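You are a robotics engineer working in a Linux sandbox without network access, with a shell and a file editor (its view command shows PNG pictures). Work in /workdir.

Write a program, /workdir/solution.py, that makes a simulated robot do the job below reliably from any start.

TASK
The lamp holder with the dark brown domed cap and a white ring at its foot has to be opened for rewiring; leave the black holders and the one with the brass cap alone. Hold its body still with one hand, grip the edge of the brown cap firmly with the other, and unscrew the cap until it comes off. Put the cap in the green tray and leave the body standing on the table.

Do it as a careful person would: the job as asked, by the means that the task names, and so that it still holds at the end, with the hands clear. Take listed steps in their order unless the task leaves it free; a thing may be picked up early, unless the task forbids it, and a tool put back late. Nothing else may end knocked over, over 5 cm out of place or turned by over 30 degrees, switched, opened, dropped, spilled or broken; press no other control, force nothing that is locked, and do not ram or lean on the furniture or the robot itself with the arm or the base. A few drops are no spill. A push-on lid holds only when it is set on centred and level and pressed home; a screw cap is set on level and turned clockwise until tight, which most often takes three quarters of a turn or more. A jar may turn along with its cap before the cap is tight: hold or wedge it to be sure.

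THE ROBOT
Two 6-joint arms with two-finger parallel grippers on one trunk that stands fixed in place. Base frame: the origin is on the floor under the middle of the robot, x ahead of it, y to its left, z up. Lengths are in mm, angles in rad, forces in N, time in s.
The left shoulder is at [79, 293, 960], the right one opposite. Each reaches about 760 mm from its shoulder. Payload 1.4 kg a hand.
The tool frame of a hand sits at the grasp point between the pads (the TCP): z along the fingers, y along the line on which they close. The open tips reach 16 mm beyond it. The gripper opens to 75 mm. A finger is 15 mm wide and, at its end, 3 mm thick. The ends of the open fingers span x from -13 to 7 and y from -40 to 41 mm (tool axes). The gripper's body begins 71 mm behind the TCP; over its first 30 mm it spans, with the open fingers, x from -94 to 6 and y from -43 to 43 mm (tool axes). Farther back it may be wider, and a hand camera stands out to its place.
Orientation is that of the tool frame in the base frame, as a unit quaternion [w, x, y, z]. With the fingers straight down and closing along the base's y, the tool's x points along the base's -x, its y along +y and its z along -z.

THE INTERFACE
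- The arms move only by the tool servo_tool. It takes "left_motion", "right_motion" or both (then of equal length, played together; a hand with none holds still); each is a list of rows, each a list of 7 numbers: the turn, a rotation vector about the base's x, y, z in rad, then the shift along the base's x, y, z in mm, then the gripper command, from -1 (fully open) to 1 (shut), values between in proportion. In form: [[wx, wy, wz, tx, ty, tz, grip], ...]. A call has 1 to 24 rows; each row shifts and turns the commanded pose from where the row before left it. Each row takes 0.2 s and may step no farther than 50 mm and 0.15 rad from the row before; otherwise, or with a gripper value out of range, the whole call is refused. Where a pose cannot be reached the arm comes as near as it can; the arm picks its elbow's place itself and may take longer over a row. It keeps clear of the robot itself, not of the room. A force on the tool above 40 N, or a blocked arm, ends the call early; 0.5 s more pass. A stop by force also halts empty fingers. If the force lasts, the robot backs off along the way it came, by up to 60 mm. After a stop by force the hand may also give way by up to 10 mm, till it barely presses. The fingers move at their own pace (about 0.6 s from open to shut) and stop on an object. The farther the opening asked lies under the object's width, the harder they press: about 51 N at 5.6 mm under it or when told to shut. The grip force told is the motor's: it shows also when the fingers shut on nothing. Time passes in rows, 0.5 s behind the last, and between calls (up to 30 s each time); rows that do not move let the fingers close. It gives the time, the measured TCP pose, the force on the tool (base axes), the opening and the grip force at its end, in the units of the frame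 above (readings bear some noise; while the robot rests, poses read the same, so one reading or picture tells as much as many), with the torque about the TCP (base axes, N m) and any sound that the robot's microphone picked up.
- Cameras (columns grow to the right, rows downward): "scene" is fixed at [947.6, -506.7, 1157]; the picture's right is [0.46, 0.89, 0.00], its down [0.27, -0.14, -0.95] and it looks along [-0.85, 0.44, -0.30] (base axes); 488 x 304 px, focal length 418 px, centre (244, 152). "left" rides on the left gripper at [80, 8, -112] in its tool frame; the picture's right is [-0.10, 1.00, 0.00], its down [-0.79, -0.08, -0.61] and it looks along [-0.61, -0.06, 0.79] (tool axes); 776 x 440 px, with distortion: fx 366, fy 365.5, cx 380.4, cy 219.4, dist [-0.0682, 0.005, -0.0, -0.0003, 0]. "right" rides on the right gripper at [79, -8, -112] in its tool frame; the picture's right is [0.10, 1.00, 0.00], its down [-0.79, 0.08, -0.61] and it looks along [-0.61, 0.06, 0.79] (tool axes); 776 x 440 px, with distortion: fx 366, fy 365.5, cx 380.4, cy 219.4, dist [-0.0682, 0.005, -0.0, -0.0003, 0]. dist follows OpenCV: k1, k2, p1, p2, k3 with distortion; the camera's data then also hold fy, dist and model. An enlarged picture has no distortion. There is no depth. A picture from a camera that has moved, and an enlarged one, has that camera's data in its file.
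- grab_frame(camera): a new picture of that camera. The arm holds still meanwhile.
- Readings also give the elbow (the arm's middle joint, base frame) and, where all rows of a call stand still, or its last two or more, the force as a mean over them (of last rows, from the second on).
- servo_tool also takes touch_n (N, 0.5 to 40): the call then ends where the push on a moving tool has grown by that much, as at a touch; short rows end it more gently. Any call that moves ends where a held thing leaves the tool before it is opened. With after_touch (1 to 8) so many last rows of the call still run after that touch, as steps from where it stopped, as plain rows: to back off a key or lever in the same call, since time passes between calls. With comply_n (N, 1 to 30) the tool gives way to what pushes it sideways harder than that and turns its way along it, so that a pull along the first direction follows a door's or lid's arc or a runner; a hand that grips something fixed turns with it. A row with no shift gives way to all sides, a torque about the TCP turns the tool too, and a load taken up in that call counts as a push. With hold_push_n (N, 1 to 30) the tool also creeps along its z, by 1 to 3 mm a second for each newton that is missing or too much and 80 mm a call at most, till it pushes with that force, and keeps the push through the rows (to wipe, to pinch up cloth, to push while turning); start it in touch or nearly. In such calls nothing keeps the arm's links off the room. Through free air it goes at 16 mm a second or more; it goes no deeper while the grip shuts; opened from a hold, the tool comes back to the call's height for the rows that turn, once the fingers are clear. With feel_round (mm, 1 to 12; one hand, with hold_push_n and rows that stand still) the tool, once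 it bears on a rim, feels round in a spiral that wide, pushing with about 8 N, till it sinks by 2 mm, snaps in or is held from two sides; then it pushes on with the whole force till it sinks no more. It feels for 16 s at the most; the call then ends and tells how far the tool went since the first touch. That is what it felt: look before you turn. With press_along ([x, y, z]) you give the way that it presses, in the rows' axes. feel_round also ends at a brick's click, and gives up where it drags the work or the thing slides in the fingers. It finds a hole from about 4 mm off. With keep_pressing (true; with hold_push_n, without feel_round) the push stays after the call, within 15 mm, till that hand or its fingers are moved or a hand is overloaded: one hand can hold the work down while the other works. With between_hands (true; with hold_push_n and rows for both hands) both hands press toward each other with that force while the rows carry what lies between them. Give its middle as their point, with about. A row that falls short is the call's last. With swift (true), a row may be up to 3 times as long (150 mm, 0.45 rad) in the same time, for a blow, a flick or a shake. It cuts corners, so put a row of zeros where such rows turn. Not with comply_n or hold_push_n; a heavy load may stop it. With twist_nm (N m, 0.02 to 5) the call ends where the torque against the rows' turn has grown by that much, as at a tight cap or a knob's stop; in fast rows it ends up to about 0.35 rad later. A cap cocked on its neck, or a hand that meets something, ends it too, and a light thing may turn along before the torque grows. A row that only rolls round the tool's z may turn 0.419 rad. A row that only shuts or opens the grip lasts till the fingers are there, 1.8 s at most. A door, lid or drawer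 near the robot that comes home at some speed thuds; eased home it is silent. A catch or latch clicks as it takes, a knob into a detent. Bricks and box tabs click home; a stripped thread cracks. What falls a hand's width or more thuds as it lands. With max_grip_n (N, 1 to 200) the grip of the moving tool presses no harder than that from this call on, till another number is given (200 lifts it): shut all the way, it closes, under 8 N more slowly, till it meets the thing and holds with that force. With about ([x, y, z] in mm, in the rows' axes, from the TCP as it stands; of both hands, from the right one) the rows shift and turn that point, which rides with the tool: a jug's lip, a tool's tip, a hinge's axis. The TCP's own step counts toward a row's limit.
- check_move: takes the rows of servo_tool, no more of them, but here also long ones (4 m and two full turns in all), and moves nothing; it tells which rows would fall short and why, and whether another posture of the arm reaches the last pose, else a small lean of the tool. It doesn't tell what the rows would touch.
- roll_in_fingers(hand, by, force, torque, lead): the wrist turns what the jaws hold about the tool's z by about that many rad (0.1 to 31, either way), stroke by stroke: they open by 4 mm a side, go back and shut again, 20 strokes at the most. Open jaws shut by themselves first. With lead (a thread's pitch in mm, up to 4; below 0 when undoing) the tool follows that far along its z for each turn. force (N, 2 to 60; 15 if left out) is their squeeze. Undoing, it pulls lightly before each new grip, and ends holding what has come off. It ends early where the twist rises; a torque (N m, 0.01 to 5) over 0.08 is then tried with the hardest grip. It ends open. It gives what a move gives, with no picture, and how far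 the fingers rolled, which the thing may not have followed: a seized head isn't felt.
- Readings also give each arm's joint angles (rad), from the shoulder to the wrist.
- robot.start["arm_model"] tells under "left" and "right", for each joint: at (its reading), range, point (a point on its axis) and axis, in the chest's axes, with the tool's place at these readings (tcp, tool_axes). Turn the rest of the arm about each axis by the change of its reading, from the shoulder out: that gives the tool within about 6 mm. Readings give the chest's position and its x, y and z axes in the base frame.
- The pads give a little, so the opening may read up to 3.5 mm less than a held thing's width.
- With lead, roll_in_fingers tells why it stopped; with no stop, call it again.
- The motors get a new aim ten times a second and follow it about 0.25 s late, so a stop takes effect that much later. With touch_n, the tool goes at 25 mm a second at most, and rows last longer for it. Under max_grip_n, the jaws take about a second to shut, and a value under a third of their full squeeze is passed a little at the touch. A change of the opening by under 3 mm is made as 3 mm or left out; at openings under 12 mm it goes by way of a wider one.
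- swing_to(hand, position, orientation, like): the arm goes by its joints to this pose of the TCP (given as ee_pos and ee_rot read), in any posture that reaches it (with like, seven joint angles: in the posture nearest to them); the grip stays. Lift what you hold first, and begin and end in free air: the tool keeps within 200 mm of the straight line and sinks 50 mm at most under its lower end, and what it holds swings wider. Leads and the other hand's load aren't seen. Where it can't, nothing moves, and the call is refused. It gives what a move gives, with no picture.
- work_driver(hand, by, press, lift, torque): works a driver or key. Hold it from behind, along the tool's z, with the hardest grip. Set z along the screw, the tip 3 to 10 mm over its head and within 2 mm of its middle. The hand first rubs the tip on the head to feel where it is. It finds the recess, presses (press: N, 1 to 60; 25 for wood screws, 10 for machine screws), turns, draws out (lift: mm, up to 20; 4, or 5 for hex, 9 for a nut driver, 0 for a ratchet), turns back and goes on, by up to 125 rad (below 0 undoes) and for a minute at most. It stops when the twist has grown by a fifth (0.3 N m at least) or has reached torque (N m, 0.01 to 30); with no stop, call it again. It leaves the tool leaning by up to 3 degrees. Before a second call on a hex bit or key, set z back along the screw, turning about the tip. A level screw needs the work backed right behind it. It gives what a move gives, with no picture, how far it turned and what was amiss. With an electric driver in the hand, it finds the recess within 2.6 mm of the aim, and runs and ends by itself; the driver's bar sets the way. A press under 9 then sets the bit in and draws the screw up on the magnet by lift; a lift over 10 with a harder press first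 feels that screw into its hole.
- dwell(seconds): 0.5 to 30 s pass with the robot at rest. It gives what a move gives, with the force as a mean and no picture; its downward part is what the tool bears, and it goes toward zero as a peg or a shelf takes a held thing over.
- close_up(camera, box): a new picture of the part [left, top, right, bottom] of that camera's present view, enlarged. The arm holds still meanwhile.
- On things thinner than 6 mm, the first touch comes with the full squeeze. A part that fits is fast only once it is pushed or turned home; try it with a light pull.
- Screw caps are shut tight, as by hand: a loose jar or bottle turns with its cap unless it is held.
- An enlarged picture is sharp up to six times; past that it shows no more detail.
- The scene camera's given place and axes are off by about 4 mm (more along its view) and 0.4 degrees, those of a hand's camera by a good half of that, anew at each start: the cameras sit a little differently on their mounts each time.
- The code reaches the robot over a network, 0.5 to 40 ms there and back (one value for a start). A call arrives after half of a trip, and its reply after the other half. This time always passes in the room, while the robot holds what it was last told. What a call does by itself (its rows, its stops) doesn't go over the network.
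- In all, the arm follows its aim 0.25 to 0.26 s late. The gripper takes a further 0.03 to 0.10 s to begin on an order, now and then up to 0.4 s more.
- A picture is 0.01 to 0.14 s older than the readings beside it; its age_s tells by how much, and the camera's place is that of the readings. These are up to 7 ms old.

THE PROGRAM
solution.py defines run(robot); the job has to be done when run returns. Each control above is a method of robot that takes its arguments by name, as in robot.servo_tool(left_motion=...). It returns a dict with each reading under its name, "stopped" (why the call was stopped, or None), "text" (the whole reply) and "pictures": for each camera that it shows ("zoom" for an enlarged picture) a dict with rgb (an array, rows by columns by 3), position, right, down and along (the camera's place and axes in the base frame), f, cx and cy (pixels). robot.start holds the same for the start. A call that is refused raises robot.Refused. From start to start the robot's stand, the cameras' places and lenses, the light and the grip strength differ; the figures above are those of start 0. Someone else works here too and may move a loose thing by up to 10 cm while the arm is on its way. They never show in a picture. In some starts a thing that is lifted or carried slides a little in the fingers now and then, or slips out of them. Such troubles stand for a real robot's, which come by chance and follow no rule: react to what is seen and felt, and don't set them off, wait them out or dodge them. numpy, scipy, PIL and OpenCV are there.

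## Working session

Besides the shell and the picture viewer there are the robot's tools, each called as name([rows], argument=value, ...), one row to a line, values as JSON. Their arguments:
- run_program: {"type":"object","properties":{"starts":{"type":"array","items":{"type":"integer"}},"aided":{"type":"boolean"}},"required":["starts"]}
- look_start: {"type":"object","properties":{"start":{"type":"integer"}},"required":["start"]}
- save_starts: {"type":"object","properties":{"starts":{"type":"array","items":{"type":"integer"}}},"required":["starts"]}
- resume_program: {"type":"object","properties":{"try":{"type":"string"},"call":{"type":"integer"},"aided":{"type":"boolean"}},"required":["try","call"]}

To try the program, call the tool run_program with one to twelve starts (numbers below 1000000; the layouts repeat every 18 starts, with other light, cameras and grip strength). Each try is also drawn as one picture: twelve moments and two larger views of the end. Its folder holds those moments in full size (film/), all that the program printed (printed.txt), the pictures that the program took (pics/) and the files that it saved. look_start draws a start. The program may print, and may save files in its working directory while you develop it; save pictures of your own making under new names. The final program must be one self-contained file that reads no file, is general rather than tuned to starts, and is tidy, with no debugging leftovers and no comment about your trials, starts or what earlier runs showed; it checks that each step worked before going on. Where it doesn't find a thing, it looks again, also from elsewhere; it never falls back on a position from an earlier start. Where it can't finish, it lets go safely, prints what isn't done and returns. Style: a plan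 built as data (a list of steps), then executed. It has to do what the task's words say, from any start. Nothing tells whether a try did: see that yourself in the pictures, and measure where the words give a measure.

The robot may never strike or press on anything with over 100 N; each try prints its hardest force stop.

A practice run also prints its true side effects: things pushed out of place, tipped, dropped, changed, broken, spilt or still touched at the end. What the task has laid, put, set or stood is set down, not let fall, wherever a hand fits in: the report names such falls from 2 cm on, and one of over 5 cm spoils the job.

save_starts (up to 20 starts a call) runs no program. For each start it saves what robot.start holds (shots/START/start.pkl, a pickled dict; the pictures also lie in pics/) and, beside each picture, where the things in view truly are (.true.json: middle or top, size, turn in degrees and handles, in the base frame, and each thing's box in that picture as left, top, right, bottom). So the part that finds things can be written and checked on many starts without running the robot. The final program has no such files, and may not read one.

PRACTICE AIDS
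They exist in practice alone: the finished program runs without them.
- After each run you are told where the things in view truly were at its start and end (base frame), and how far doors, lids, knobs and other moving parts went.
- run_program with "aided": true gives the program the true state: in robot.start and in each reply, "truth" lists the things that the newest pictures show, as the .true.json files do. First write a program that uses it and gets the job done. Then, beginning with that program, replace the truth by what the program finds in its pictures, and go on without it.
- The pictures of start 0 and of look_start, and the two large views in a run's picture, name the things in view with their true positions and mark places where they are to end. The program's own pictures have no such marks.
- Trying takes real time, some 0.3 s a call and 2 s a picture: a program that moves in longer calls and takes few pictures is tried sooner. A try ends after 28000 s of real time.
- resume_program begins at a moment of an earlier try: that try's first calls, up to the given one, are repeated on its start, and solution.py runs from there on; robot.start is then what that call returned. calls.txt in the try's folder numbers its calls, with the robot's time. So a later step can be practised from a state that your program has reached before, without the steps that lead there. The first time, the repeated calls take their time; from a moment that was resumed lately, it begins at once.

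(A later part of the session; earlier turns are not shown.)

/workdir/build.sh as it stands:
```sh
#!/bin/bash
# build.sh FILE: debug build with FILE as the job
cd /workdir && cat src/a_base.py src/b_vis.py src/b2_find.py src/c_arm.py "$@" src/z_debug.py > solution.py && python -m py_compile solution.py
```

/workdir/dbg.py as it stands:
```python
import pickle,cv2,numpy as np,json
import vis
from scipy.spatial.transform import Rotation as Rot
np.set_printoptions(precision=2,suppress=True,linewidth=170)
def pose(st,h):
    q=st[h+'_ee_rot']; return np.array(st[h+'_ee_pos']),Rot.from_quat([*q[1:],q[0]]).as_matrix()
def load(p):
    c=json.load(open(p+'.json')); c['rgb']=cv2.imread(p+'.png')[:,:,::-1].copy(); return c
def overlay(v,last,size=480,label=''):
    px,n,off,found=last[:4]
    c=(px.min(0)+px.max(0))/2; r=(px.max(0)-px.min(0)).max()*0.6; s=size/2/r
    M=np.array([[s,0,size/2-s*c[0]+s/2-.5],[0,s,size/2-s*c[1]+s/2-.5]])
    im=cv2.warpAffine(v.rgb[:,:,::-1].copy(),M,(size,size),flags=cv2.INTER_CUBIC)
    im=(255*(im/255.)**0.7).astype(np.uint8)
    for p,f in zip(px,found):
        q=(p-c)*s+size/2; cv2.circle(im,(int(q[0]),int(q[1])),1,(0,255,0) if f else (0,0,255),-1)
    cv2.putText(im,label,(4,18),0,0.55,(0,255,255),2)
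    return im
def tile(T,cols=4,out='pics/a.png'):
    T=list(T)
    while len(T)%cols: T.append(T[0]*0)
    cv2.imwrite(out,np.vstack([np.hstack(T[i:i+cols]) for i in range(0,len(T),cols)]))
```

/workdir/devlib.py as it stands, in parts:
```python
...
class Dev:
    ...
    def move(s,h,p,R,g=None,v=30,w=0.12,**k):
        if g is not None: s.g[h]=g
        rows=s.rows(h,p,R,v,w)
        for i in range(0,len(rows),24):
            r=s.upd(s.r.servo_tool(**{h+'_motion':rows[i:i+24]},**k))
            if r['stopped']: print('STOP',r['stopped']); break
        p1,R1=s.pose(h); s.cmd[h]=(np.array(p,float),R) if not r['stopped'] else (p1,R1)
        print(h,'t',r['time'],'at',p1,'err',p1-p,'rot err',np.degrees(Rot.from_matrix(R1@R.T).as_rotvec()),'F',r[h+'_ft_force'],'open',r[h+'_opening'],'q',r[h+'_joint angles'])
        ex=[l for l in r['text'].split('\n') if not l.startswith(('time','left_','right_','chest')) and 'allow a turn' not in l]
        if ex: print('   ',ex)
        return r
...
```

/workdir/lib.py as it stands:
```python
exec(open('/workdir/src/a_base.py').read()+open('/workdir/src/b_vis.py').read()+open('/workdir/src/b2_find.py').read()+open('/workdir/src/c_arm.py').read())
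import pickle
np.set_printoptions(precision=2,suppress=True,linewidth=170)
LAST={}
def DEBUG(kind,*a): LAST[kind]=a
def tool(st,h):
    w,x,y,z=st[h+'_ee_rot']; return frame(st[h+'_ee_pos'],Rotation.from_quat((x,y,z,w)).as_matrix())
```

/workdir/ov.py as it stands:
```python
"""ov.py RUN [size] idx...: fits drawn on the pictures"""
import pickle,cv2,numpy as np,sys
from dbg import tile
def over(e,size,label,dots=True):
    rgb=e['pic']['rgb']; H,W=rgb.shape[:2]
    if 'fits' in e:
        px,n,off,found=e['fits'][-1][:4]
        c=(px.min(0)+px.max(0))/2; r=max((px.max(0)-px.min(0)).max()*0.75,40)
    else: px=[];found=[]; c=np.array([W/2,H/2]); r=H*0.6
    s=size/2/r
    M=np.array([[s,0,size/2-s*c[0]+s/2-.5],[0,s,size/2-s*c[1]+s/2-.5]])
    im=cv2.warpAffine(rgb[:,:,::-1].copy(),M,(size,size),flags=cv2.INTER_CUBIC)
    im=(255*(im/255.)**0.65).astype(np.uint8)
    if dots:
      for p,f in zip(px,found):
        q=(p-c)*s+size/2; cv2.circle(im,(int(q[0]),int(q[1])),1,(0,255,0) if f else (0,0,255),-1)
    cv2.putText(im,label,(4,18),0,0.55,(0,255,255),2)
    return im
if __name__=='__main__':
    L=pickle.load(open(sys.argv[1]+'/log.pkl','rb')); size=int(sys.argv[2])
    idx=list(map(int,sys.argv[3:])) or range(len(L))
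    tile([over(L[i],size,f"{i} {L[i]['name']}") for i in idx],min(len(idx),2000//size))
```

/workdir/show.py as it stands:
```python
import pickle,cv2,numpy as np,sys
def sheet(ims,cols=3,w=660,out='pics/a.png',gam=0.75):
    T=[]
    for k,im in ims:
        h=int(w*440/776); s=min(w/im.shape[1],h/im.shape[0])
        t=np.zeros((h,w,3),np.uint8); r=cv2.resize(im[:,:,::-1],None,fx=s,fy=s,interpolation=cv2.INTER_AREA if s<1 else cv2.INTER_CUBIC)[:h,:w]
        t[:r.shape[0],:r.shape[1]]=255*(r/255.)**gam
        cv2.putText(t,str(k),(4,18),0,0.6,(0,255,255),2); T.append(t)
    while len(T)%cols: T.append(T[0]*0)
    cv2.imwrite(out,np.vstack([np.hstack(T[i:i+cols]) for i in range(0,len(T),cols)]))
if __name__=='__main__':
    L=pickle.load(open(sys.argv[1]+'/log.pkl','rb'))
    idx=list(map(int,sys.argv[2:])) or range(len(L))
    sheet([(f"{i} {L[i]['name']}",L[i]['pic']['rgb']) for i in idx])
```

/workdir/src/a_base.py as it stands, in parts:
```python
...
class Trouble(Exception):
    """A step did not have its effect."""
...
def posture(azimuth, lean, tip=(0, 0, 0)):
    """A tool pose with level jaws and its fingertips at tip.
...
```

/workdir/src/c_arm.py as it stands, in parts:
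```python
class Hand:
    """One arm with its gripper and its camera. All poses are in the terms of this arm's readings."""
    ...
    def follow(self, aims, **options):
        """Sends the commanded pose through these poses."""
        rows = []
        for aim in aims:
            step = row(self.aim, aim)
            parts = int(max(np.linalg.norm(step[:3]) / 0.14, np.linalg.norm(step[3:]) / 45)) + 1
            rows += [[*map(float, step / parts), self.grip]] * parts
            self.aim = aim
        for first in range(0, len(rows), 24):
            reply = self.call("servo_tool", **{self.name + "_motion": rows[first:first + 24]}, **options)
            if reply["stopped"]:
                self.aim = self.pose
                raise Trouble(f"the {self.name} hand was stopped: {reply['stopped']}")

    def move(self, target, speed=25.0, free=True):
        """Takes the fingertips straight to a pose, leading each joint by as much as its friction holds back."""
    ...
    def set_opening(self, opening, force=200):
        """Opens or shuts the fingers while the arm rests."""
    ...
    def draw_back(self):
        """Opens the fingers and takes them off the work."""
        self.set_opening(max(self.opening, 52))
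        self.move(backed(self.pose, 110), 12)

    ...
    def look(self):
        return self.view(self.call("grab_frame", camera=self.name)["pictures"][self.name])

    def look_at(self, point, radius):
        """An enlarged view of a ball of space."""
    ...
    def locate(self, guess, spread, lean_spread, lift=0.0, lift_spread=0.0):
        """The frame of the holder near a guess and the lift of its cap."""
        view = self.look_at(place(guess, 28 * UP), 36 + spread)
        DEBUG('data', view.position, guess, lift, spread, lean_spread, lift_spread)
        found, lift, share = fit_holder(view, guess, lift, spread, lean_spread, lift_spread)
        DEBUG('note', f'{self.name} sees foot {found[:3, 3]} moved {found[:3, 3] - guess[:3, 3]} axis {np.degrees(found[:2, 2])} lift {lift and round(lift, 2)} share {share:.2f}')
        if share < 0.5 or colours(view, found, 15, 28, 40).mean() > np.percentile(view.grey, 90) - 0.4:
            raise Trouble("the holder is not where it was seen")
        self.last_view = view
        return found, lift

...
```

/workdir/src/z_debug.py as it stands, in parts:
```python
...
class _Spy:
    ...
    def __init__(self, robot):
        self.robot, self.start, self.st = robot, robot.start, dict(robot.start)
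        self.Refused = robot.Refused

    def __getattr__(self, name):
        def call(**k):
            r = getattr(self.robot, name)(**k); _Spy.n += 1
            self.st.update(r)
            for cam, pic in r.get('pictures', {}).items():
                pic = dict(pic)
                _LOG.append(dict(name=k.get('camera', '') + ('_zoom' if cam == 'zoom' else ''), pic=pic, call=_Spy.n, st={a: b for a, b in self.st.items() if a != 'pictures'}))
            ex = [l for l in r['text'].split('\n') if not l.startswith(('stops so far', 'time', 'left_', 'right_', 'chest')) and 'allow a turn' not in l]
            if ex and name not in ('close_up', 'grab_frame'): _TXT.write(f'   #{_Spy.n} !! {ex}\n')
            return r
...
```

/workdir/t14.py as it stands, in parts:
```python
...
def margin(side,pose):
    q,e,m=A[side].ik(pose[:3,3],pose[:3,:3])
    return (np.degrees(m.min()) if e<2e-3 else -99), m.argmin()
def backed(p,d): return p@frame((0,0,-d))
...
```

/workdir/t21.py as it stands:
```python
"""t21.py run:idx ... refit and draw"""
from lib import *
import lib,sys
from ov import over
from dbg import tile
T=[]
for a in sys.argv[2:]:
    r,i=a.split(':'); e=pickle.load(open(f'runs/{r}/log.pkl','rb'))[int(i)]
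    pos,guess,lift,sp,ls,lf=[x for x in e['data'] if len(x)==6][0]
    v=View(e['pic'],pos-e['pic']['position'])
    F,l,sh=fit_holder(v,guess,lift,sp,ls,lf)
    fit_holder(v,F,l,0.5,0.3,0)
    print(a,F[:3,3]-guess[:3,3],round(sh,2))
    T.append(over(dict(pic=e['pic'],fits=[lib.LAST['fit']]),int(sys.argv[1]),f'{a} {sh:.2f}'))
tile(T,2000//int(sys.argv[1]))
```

View /workdir/pics/a.png

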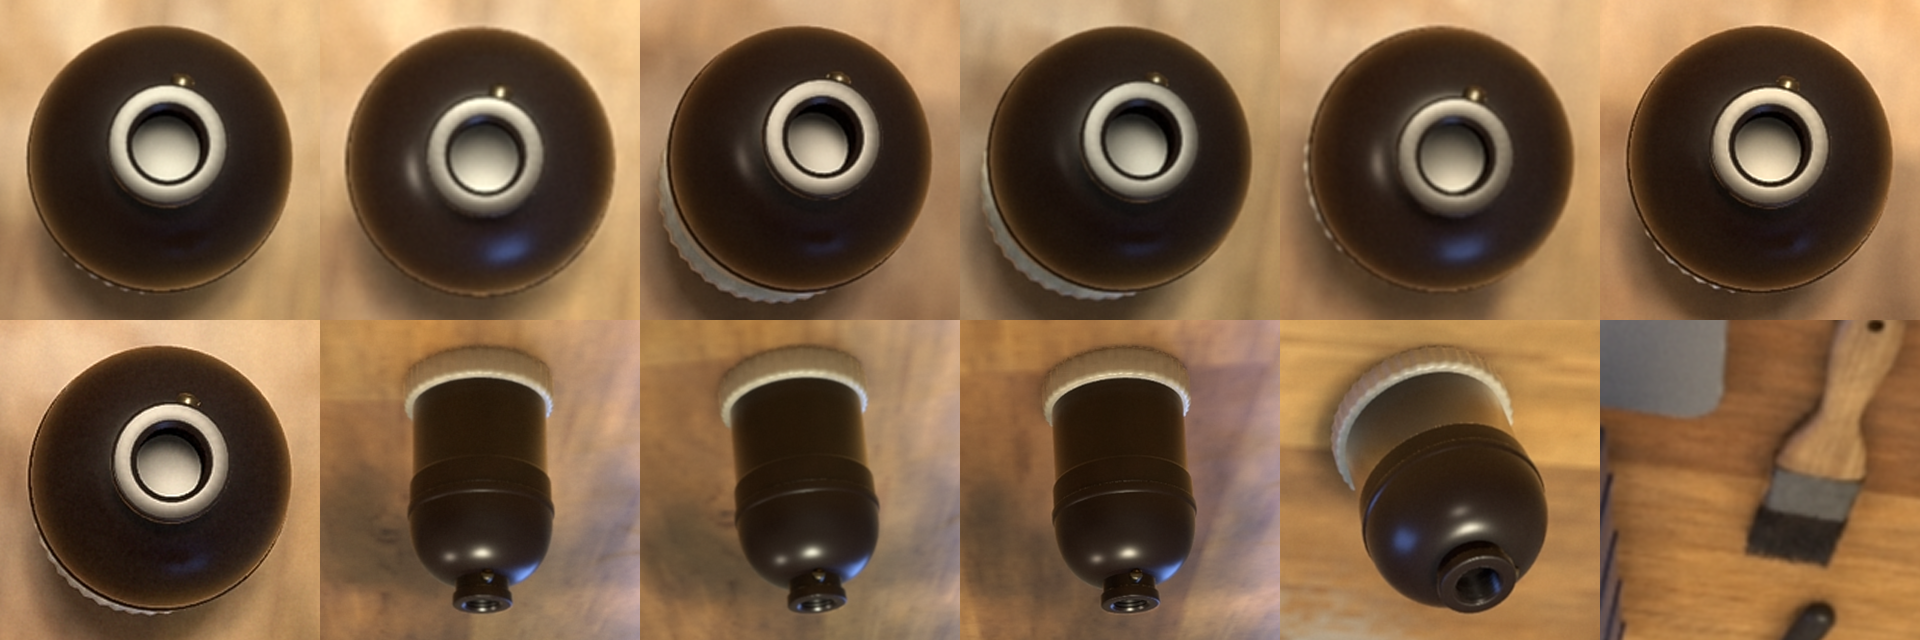

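```bash
cd /workdir && sed -i 's/fit_holder(v,F,l,0.5,0.3,0)/fit_holder(v,F,l,1,0.5,0)/' t21.py && python t21.py 490 013_start0:20 013_start0:32 013_start2:30 013_start2:31 013_start2:32 013_start2:33 013_start2:35 013_start2:44
```

```text
013_start0:20 [ 3.98 -2.26 -0.04] 0.54
013_start0:32 [-1.11 11.22 12.65] 0.37
013_start2:30 [-0.63 -3.81 -0.23] 0.5
013_start2:31 [-4.14 -0.91  2.38] 0.6
013_start2:32 [1.65 1.69 0.77] 0.65
013_start2:33 [-1.82 -2.59  2.71] 0.73
013_start2:35 [-2.37  1.99 -0.91] 0.66
013_start2:44 [0.2  0.35 0.33] 0.65
```

View /workdir/pics/a.png

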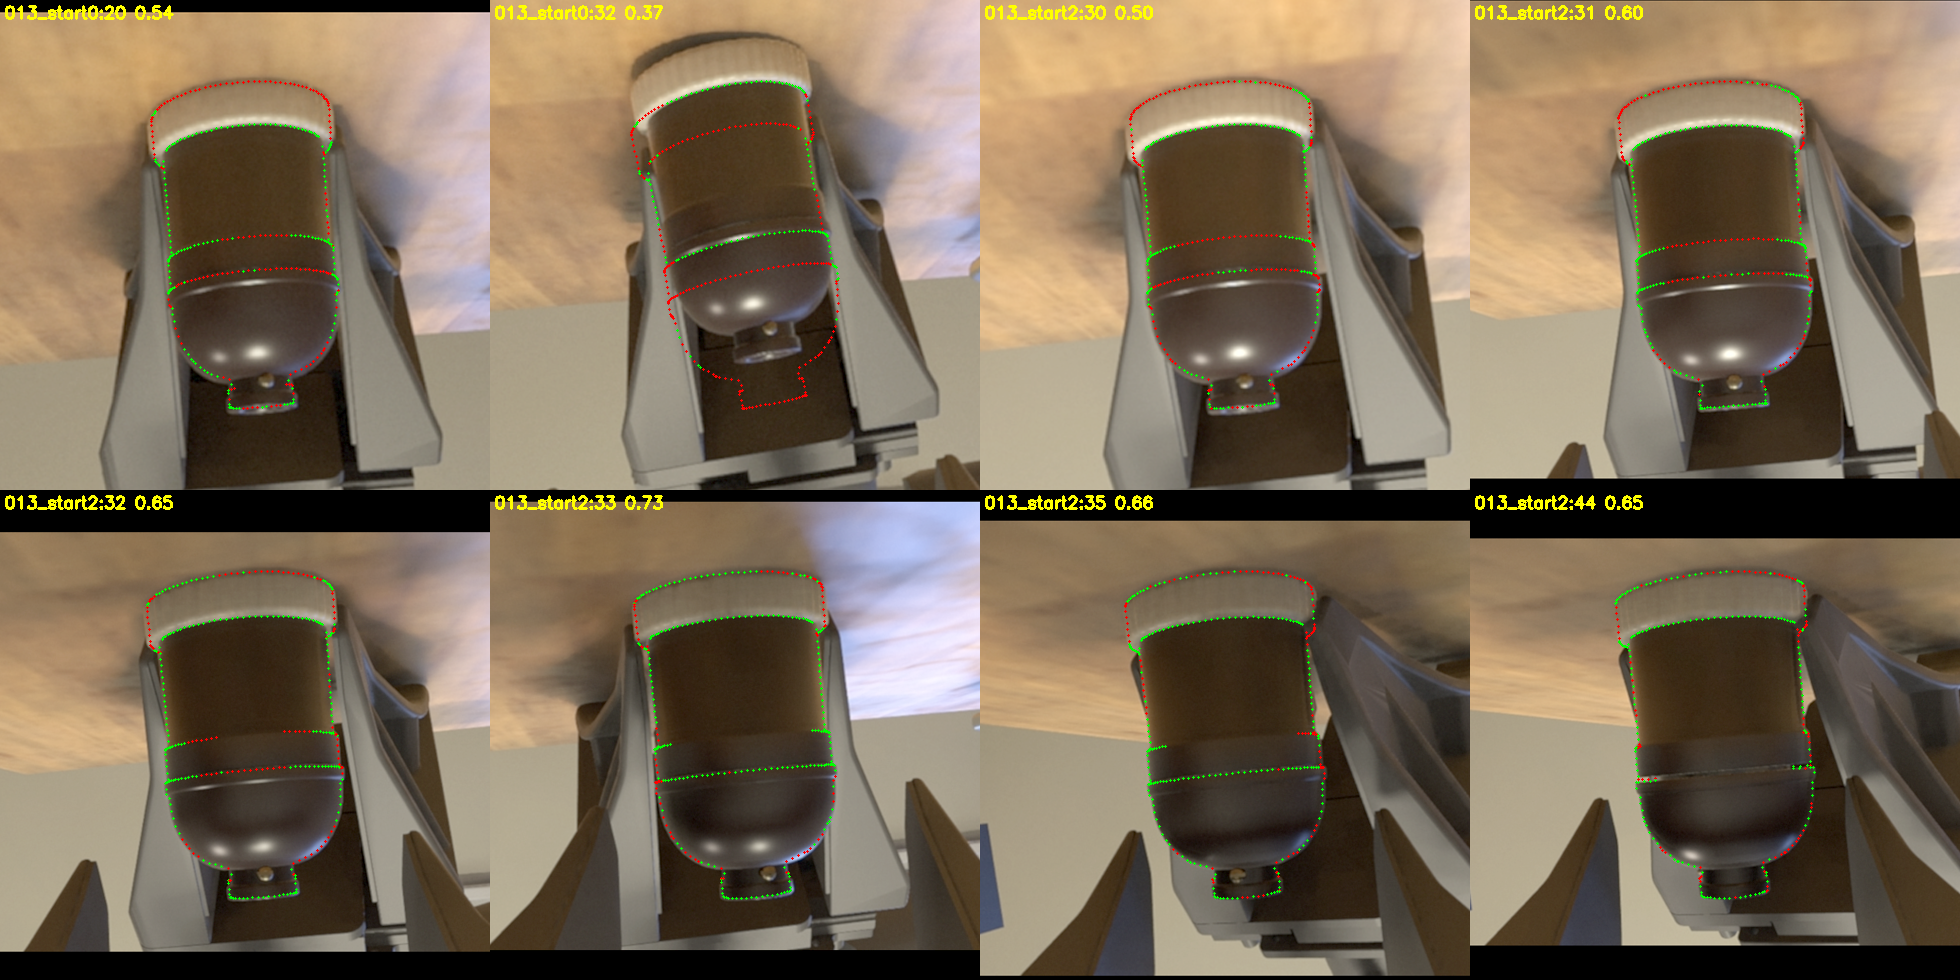

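```bash
cd /workdir && grep -n -B14 -A6 "TROUBLE the left hand was stopped" runs/013_start4/trace.txt | cut -c1-210; tail -22 runs/013_start4/calls.txt | cut -c1-150; python - <<'E'
import pickle
L=pickle.load(open('runs/013_start4/log.pkl','rb')); print(len(L),[ (i,L[i]['call']) for i in range(len(L)-4,len(L))])
E
ls runs/013_start4/film; python show.py runs/013_start4 -3 -2 -1
```

```text
616-   #388 !! ['stops so far: 1, the hardest at 320 N']
617-   #389 !! ['stops so far: 1, the hardest at 320 N']
618-   #390 !! ['stops so far: 1, the hardest at 320 N']
619-   #390 l t378 tip [ 322.2 -206.9  816. ] err [-2.7  3.2 -0.2] 1.4deg F [4.6, -5.8, -2.9] M [0.08, -0.02, -0.11] op 32.7
620-   #391 !! ['stops so far: 1, the hardest at 320 N']
621-   #391 l t379 tip [ 325.2 -206.8  829.1] err [3.  0.  1.1] 0.2deg F [-0.5, -1.2, -3.1] M [-0.02, -0.04, 0.01] op 32.7
622-[96] pull 12: left 13.1 gain 13.1 openings 32.7 34.5
623-   #392 !! ['stops so far: 1, the hardest at 320 N']
624-   #392 l t380 tip [ 322.7 -207.3  833.9] err [ 0.5 -0.4 -0.1] 0.3deg F [0.5, 0.2, -1.7] M [0.01, -0.08, -0.04] op 32.7
625-[96] pull 18: left 17.9 gain 17.9 openings 32.7 34.5
626-   #393 !! ['stops so far: 1, the hardest at 320 N']
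627-   #393 l t381 tip [ 322.2 -184.3  832.1] err [ 2.   0.7 -1. ] 0.6deg F [1.5, -4.8, -1.8] M [0.06, 0.11, 0.07] op 32.7
628-[96] ==== lay the cap in the green tray
629-   #394 !! ['stops so far: 1, the hardest at 320 N', 'stopped in row 7 (left hand): the held thing left the tool; the commanded pose is now the measured one']
630:[96] TROUBLE the left hand was stopped: stopped in row 7 (left hand): the held thing left the tool; the commanded pose is now the measured one
631-   #395 !! ['stops so far: 1, the hardest at 320 N']
632-   #396 !! ['stops so far: 1, the hardest at 320 N']
633-   #396 l t388 tip [309.4 -61.5 912.8] err [-1.3  0.6  0.3] 0.4deg F [-0.6, -1.1, -1.6] M [-0.06, -0.08, 0.08] op 52.2
634-   #397 !! ['stops so far: 1, the hardest at 320 N']
635-   #397 l t389 tip [309.9 -61.5 943.2] err [ 0.5 -0.   0.4] 0.2deg F [-1.8, 1.3, -3.4] M [-0.05, -0.08, 0.01] op 52.2
636-   #398 !! ['stops so far: 1, the hardest at 320 N']
383 371.6 s servo_tool
384 371.6 s close_up
385 372.3 s servo_tool
386 373.1 s servo_tool
387 373.8 s servo_tool
388 374.9 s servo_tool
389 375.8 s servo_tool
390 377.5 s servo_tool
391 378.8 s servo_tool
392 379.8 s servo_tool
393 381.1 s servo_tool
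394 384.5 s servo_tool
395 385.8 s servo_tool
396 388.4 s servo_tool
397 389.3 s servo_tool
398 392.9 s servo_tool
399 393.8 s servo_tool
400 394.5 s servo_tool
401 395.5 s servo_tool
402 398.0 s servo_tool
403 398.9 s servo_tool
404 402.8 s servo_tool
97 [(93, 372), (94, 374), (95, 382), (96, 384)]
00_0s.png
01_25s.png
02_42s.png
03_67s.png
04_92s.png
05_122s.png
06_148s.png
07_186s.png
08_232s.png
09_288s.png
10_338s.png
11_403s.png
```

View /workdir/pics/a.png

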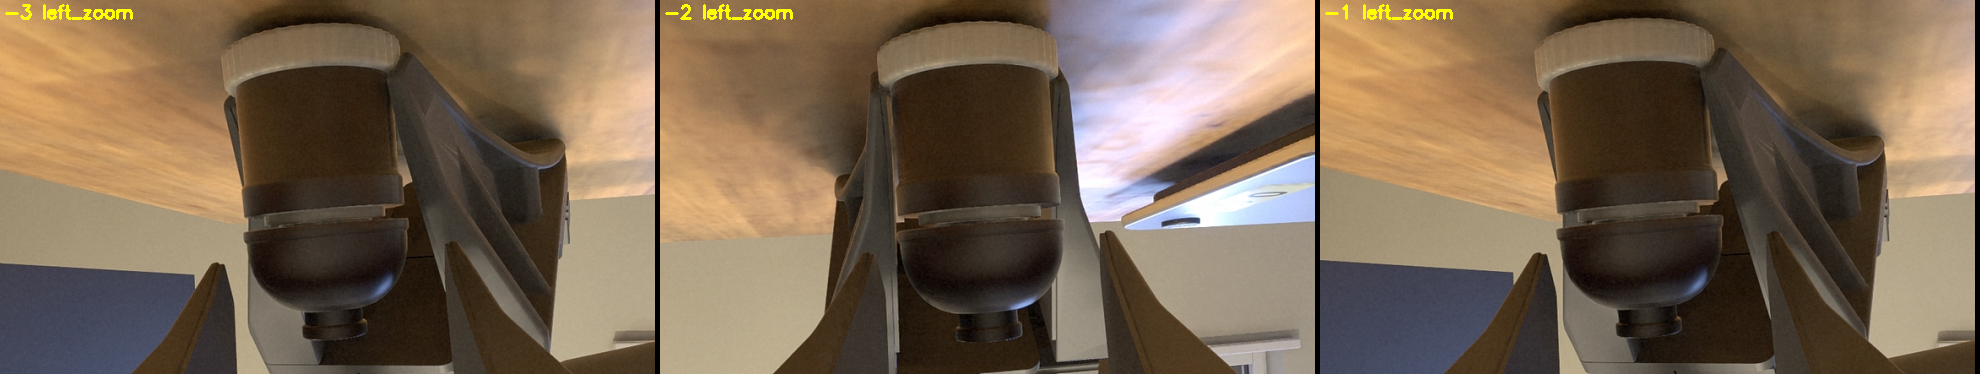

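```bash
cd /workdir && python - <<'E'
s=open('src/c_arm.py').read()
s=s.replace('''            if reply["stopped"]:
                self.aim = self.pose
                raise Trouble(f"the {self.name} hand was stopped: {reply['stopped']}")
''','''            if reply["stopped"] or "out of reach" in reply["text"]:
                self.aim = self.pose
                raise Trouble(f"the {self.name} hand was stopped: {reply['stopped'] or 'out of reach'}")
''')
s=s.replace("backed(self.pose, 110), 12","backed(self.pose, 80), 12").replace("share < 0.5 or","share < 0.45 or")
open('src/c_arm.py','w').write(s)
s=open('src/z_debug.py').read()
s=s.replace("('stops so far', 'time'","('time'").replace("if not l.startswith(('time'","if 'stops so far' not in l and not l.startswith(('time'")
s=s.replace("self.robot, self.start, self.st = robot, robot.start, dict(robot.start)","self.robot, self.start, self.st = robot, dict(robot.start), dict(robot.start)")
open('src/z_debug.py','w').write(s)
E
grep -n "stops so far" src/z_debug.py | cut -c1-200
grep -E "lens|tray \[|bench" runs/013_start4/trace.txt | head -5; grep "left sees" runs/013_start4/trace.txt | tail -1
cat > src/x_explore.py <<'E'

def run(robot):
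    import pickle
    S = pickle.load(open('/workdir/shots/4/start.pkl', 'rb'))
    now = dict(robot.start)
    print(sorted(now))
    robot.start.update(S)
    readings = dict(S)
    left = Hand(robot, 'left', readings)
    readings.update(now); left.aim = left.pose; left.grip = -1.0
    left.set_opening(75)
    for az, lean, tip in ((-60, 10, (320, 90, 880)), (-60, 10, (320, -50, 880)), (-60, 10, (320, -150, 880)), (-60, -20, (310, -130, 850))):
        left.move(posture(az, lean, tip), free=False)
        left.look()
    left.look_at(np.array([320, -160, 780.0]), 70)
E
./build.sh src/x_explore.py; python t14.py | head -3; python - <<'E'
exec(open('/workdir/t14.py').read().split("for az in")[0])
for T in ((320,90),(420,90),(370,140),(340,-50),(340,-150),(400,-150),(300,-200),(250,-100),(450,-50)):
    print(T,'over',['%3.0f(%d)'%margin('left',posture(az,10,(*T,880))) for az in (-60,-30,0)],'pick',['%3.0f(%d)'%margin('left',posture(az,-20,(*T,762))) for az in (-140,-120,-100,-80,-60,-40,-20,0,20,40)])
E
```

```text
35:            ex = [l for l in r['text'].split('\n') if 'stops so far' not in l and not l.startswith(('time', 'left_', 'right_', 'chest')) and 'allow a turn' not in l]
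[0] left lens [-1.3  2.3  0.5] 0.96
[1] right lens [-2.3 -0.5 -0. ] 0.94
[2] tray [342.8  70.9 750.9] yaw 178 share 1.00 n 132
[3] tray [338.4  71.1 762.7] yaw 176 share 0.97 n 144
[6] bench (320, -190, -85) merit (np.float64(30.373998349218137), np.float32(40.787598))
[96] left sees foot [ 327.  -207.7  773. ] moved [-0.3  0.4 -0.2] axis [-3.  -3.5] lift 2.72 share 0.80
az -85
-100 R 18(5) L 29(2) | R 20(5) L 34(2) | R 21(5) L 35(4) | R 22(5) L 34(4) | R 23(5) L 33(4) | R 24(5) L 32(4)
-130 R 19(2) L 31(2) | R 23(2) L 37(2) | R 27(2) L 37(4) | R 29(5) L 36(4) | R 29(5) L 34(4) | R 30(5) L 33(4)
(320, 90) over [' 14(3)', ' 13(3)', ' 16(3)'] pick [' 13(5)', ' 35(5)', ' 53(2)', ' 50(2)', ' 48(2)', ' 47(2)', ' 47(2)', ' 49(2)', ' 52(2)', ' 37(5)']
(420, 90) over [' -5(3)', '-17(3)', ' -5(3)'] pick ['  5(5)', ' 26(5)', ' 47(5)', ' 60(3)', ' 66(3)', ' 69(3)', ' 69(3)', ' 66(3)', ' 59(3)', ' 47(5)']
(370, 140) over [' 13(3)', ' 10(3)', ' 12(3)'] pick ['  2(5)', ' 22(5)', ' 44(5)', ' 55(2)', ' 52(2)', ' 51(2)', ' 51(2)', ' 52(2)', ' 54(2)', ' 50(5)']
(340, -50) over ['-99(3)', '-99(3)', '-99(3)'] pick [' 27(5)', ' 47(3)', ' 55(3)', ' 61(3)', ' 64(3)', ' 64(3)', ' 61(3)', ' 54(3)', ' 45(3)', ' 24(5)']
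(340, -150) over ['-99(3)', '-99(3)', '-99(3)'] pick [' 17(3)', ' 31(3)', ' 40(3)', ' 47(3)', ' 49(3)', ' 47(3)', ' 42(3)', ' 33(3)', ' 20(3)', '-99(3)']
(400, -150) over ['-99(3)', '-99(3)', '-99(3)'] pick ['-99(3)', '-99(3)', '-99(2)', ' 28(2)', ' 34(2)', ' 33(2)', ' 25(2)', '-99(2)', '-99(2)', '-99(3)']
(300, -200) over ['-99(3)', '-99(3)', '-99(3)'] pick ['-99(2)', ' 19(2)', ' 33(3)', ' 40(3)', ' 41(3)', ' 38(3)', ' 29(3)', '-99(3)', '-99(3)', '-99(3)']
(250, -100) over ['-99(3)', '-99(3)', '  3(3)'] pick [' 41(5)', ' 53(3)', ' 61(3)', ' 65(3)', ' 66(3)', ' 63(3)', ' 58(3)', ' 50(3)', ' 32(5)', ' 10(5)']
(450, -50) over ['-99(3)', '-99(3)', '-99(3)'] pick ['  5(3)', ' 23(3)', ' 35(3)', ' 44(3)', ' 49(3)', ' 50(3)', ' 48(3)', ' 42(3)', ' 33(3)', ' 20(3)']
```

resume_program(try="013_start4", call=404)

```text
start 4: the program crashed; ended at 408 s after 4 calls; force stops 1, the hardest at 320 N; side effects: brown holder/cap tipped; picture: runs/014_start4/film.png
truly, at the start (base frame, mm): brown lamp holder middle [420.0, -90.0, 780.0], turned 180.0 degrees; sorting tray middle [320.0, 90.0, 774.0], turned 180.0 degrees; sorting tray middle [478.0, 60.0, 774.0], turned 179.0 degrees; kitchen scale tare button middle [452.0, -345.0, 779.0], slid to -0.0 (shut 0.0, open 2.0); brown lamp holder cap middle [420.0, -90.0, 805.0], turned 180.0 degrees; screwdriver middle [445.0, 399.0, 768.0], turned 0.0 degrees; lot two bulb carton flap middle [685.0, 254.0, 783.0], turned to 0.0 degrees (shut 0.0, open 170.0); bulb carton middle [686.0, 295.0, 785.0], turned 178.0 degrees; kitchen scale middle [538.0, -290.0, 769.0], turned -90.0 degrees; lot one bulb carton flap middle [735.0, 255.0, 783.0], turned to 0.0 degrees (shut 0.0, open 170.0); sooty fuse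 middle [479.0, 555.0, 767.0], turned 180.0 degrees; bulb carton middle [736.0, 296.0, 785.0], turned 179.0 degrees
truly, at the end (base frame, mm): 
truly, parts that move: kitchen scale tare button slides from 0 (shut) to 2 (open) mm: -0 at the start, -0 to -0 on the way, -0 at the end; lot two bulb carton flap turns from 0 (shut) to 170 (open) degrees: 0 at the start, 0 to 0 on the way, 0 at the end; lot one bulb carton flap turns from 0 (shut) to 170 (open) degrees: 0 at the start, 0 to 0 on the way, 0 at the end
['arm_model', 'chest axes', 'chest position', 'left_ee_pos', 'left_ee_rot', 'left_elbow', 'left_ft_force', 'left_gripper_force', 'left_joint angles', 'left_moment', 'left_opening', 'pictures', "right joints allow a turn about the tool's z of", 'right_ee_pos', 'right_ee_rot', 'right_elbow', 'right_ft_force', 'right_gripper_force', 'right_joint angles', 'right_moment', 'right_opening', 'stopped', 'stops so far', 'text', 'time']
Traceback (most recent call last):
  File "solution.py", line 764, in run
    _run(_Spy(robot))
    ~~~~^^^^^^^^^^^^^
  File "solution.py", line 716, in run
    left.move(posture(az, lean, tip), free=False)
    ~~~~~~~~~^^^^^^^^^^^^^^^^^^^^^^^^^^^^^^^^^^^^
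  File "solution.py", line 593, in move
    self.follow(aims)
    ~~~~~~~~~~~^^^^^^
  File "solution.py", line 574, in follow
    raise Trouble(f"the {self.name} hand was stopped: {reply['stopped'] or 'out of reach'}")
<run_path>.Trouble: the left hand was stopped: out of reach
```

```bash
cd /workdir && python - <<'E'
exec(open('/workdir/t14.py').read().split("for az in")[0])
for T in ((320,90),(420,90),(370,140),(470,0),(340,-50),(340,-150),(400,-150),(340,-220),(400,-220),(250,-100)):
    az=np.degrees(np.arctan2(T[1]-300,T[0]-60))
    print(T,round(az),[' '.join('%3.0f(%d)'%margin('left',backed(posture(az,lean,(*T,762)),d)) for d in (100,140,180)) for lean in (-10,-20,-30)])
E
sed -i 's/for az, lean, tip in .*/for az, lean, tip in ((-40, -20, (320, 90, 762)), (-55, -20, (320, -50, 762)), (-60, -20, (320, -150, 762))):/; s/left.move(posture(az, lean, tip), free=False)/left.move(backed(posture(az, lean, tip), 140), free=False)/' src/x_explore.py && ./build.sh src/x_explore.py
```

```text
(320, 90) -39 [' 44(3)  35(3)  27(3)', ' 48(2)  48(3)  39(3)', ' 33(2)  35(2)  38(2)']
(420, 90) -30 [' 36(3)  29(3)  21(3)', ' 54(3)  47(3)  39(3)', ' 51(2)  51(2)  53(2)']
(370, 140) -27 [' 43(3)  35(3)  26(3)', ' 51(2)  49(3)  40(3)', ' 36(2)  37(2)  41(2)']
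(470, 0) -36 [' 17(3)   8(3) -99(3)', ' 44(3)  38(3)  32(3)', ' 65(3)  60(3)  53(3)']
(340, -50) -51 [' 32(3)  25(3)  17(3)', ' 51(3)  45(3)  37(3)', ' 59(2)  58(2)  55(3)']
(340, -150) -58 ['-99(3) -99(3) -99(3)', ' 40(3)  34(3)  28(3)', ' 63(3)  58(3)  52(3)']
(400, -150) -53 ['-99(3) -99(3) -99(3)', ' 31(3)  26(3)  20(3)', ' 58(3)  54(3)  49(3)']
(340, -220) -62 ['-99(2) -99(3) -99(3)', '-99(2) -99(3) -99(3)', ' 53(3)  50(3)  46(3)']
(400, -220) -57 ['-99(3) -99(3) -99(3)', '-99(2) -99(3) -99(3)', ' 46(3)  44(3)  40(3)']
(250, -100) -65 [' 33(3)  25(3)  17(3)', ' 52(3)  45(3)  38(3)', ' 57(2)  57(2)  55(3)']
```

resume_program(try="013_start4", call=404)

```text
start 4: the program ran to its end; ended at 409 s after 8 calls; force stops 0; side effects: brown holder/cap tipped; picture: runs/015_start4/film.png
truly, at the start (base frame, mm): brown lamp holder middle [420.0, -90.0, 780.0], turned 180.0 degrees; sorting tray middle [320.0, 90.0, 774.0], turned 180.0 degrees; sorting tray middle [478.0, 60.0, 774.0], turned 179.0 degrees; kitchen scale tare button middle [452.0, -345.0, 779.0], slid to -0.0 (shut 0.0, open 2.0); brown lamp holder cap middle [420.0, -90.0, 805.0], turned 180.0 degrees; screwdriver middle [445.0, 399.0, 768.0], turned 0.0 degrees; lot two bulb carton flap middle [685.0, 254.0, 783.0], turned to 0.0 degrees (shut 0.0, open 170.0); bulb carton middle [686.0, 295.0, 785.0], turned 178.0 degrees; kitchen scale middle [538.0, -290.0, 769.0], turned -90.0 degrees; lot one bulb carton flap middle [735.0, 255.0, 783.0], turned to 0.0 degrees (shut 0.0, open 170.0); sooty fuse middle [479.0, 555.0, 767.0], turned 180.0 degrees; bulb carton middle [736.0, 296.0, 785.0], turned 179.0 degrees
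truly, at the end (base frame, mm): 
truly, parts that move: kitchen scale tare button slides from 0 (shut) to 2 (open) mm: -0 at the start, -0 to -0 on the way, -0 at the end; lot two bulb carton flap turns from 0 (shut) to 170 (open) degrees: 0 at the start, 0 to 0 on the way, 0 at the end; lot one bulb carton flap turns from 0 (shut) to 170 (open) degrees: 0 at the start, 0 to 0 on the way, 0 at the end
['arm_model', 'chest axes', 'chest position', 'left_ee_pos', 'left_ee_rot', 'left_elbow', 'left_ft_force', 'left_gripper_force', 'left_joint angles', 'left_moment', 'left_opening', 'pictures', "right joints allow a turn about the tool's z of", 'right_ee_pos', 'right_ee_rot', 'right_elbow', 'right_ft_force', 'right_gripper_force', 'right_joint angles', 'right_moment', 'right_opening', 'stopped', 'stops so far', 'text', 'time']
```

```bash
cd /workdir && python - <<'E'
import pickle
from show import sheet
L=pickle.load(open('runs/015_start4/log.pkl','rb'))
ims=[(i,e['pic']['rgb']) for i,e in enumerate(L)]
for s in (2,3):
    M=pickle.load(open(f'runs/013_start{s}/log.pkl','rb'))
    k=[i for i,e in enumerate(M) if e['name']=='left'][-1]; ims.append((f's{s} {k}',M[k]['pic']['rgb']))
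sheet(ims)
E
```

```text
(no output)
```

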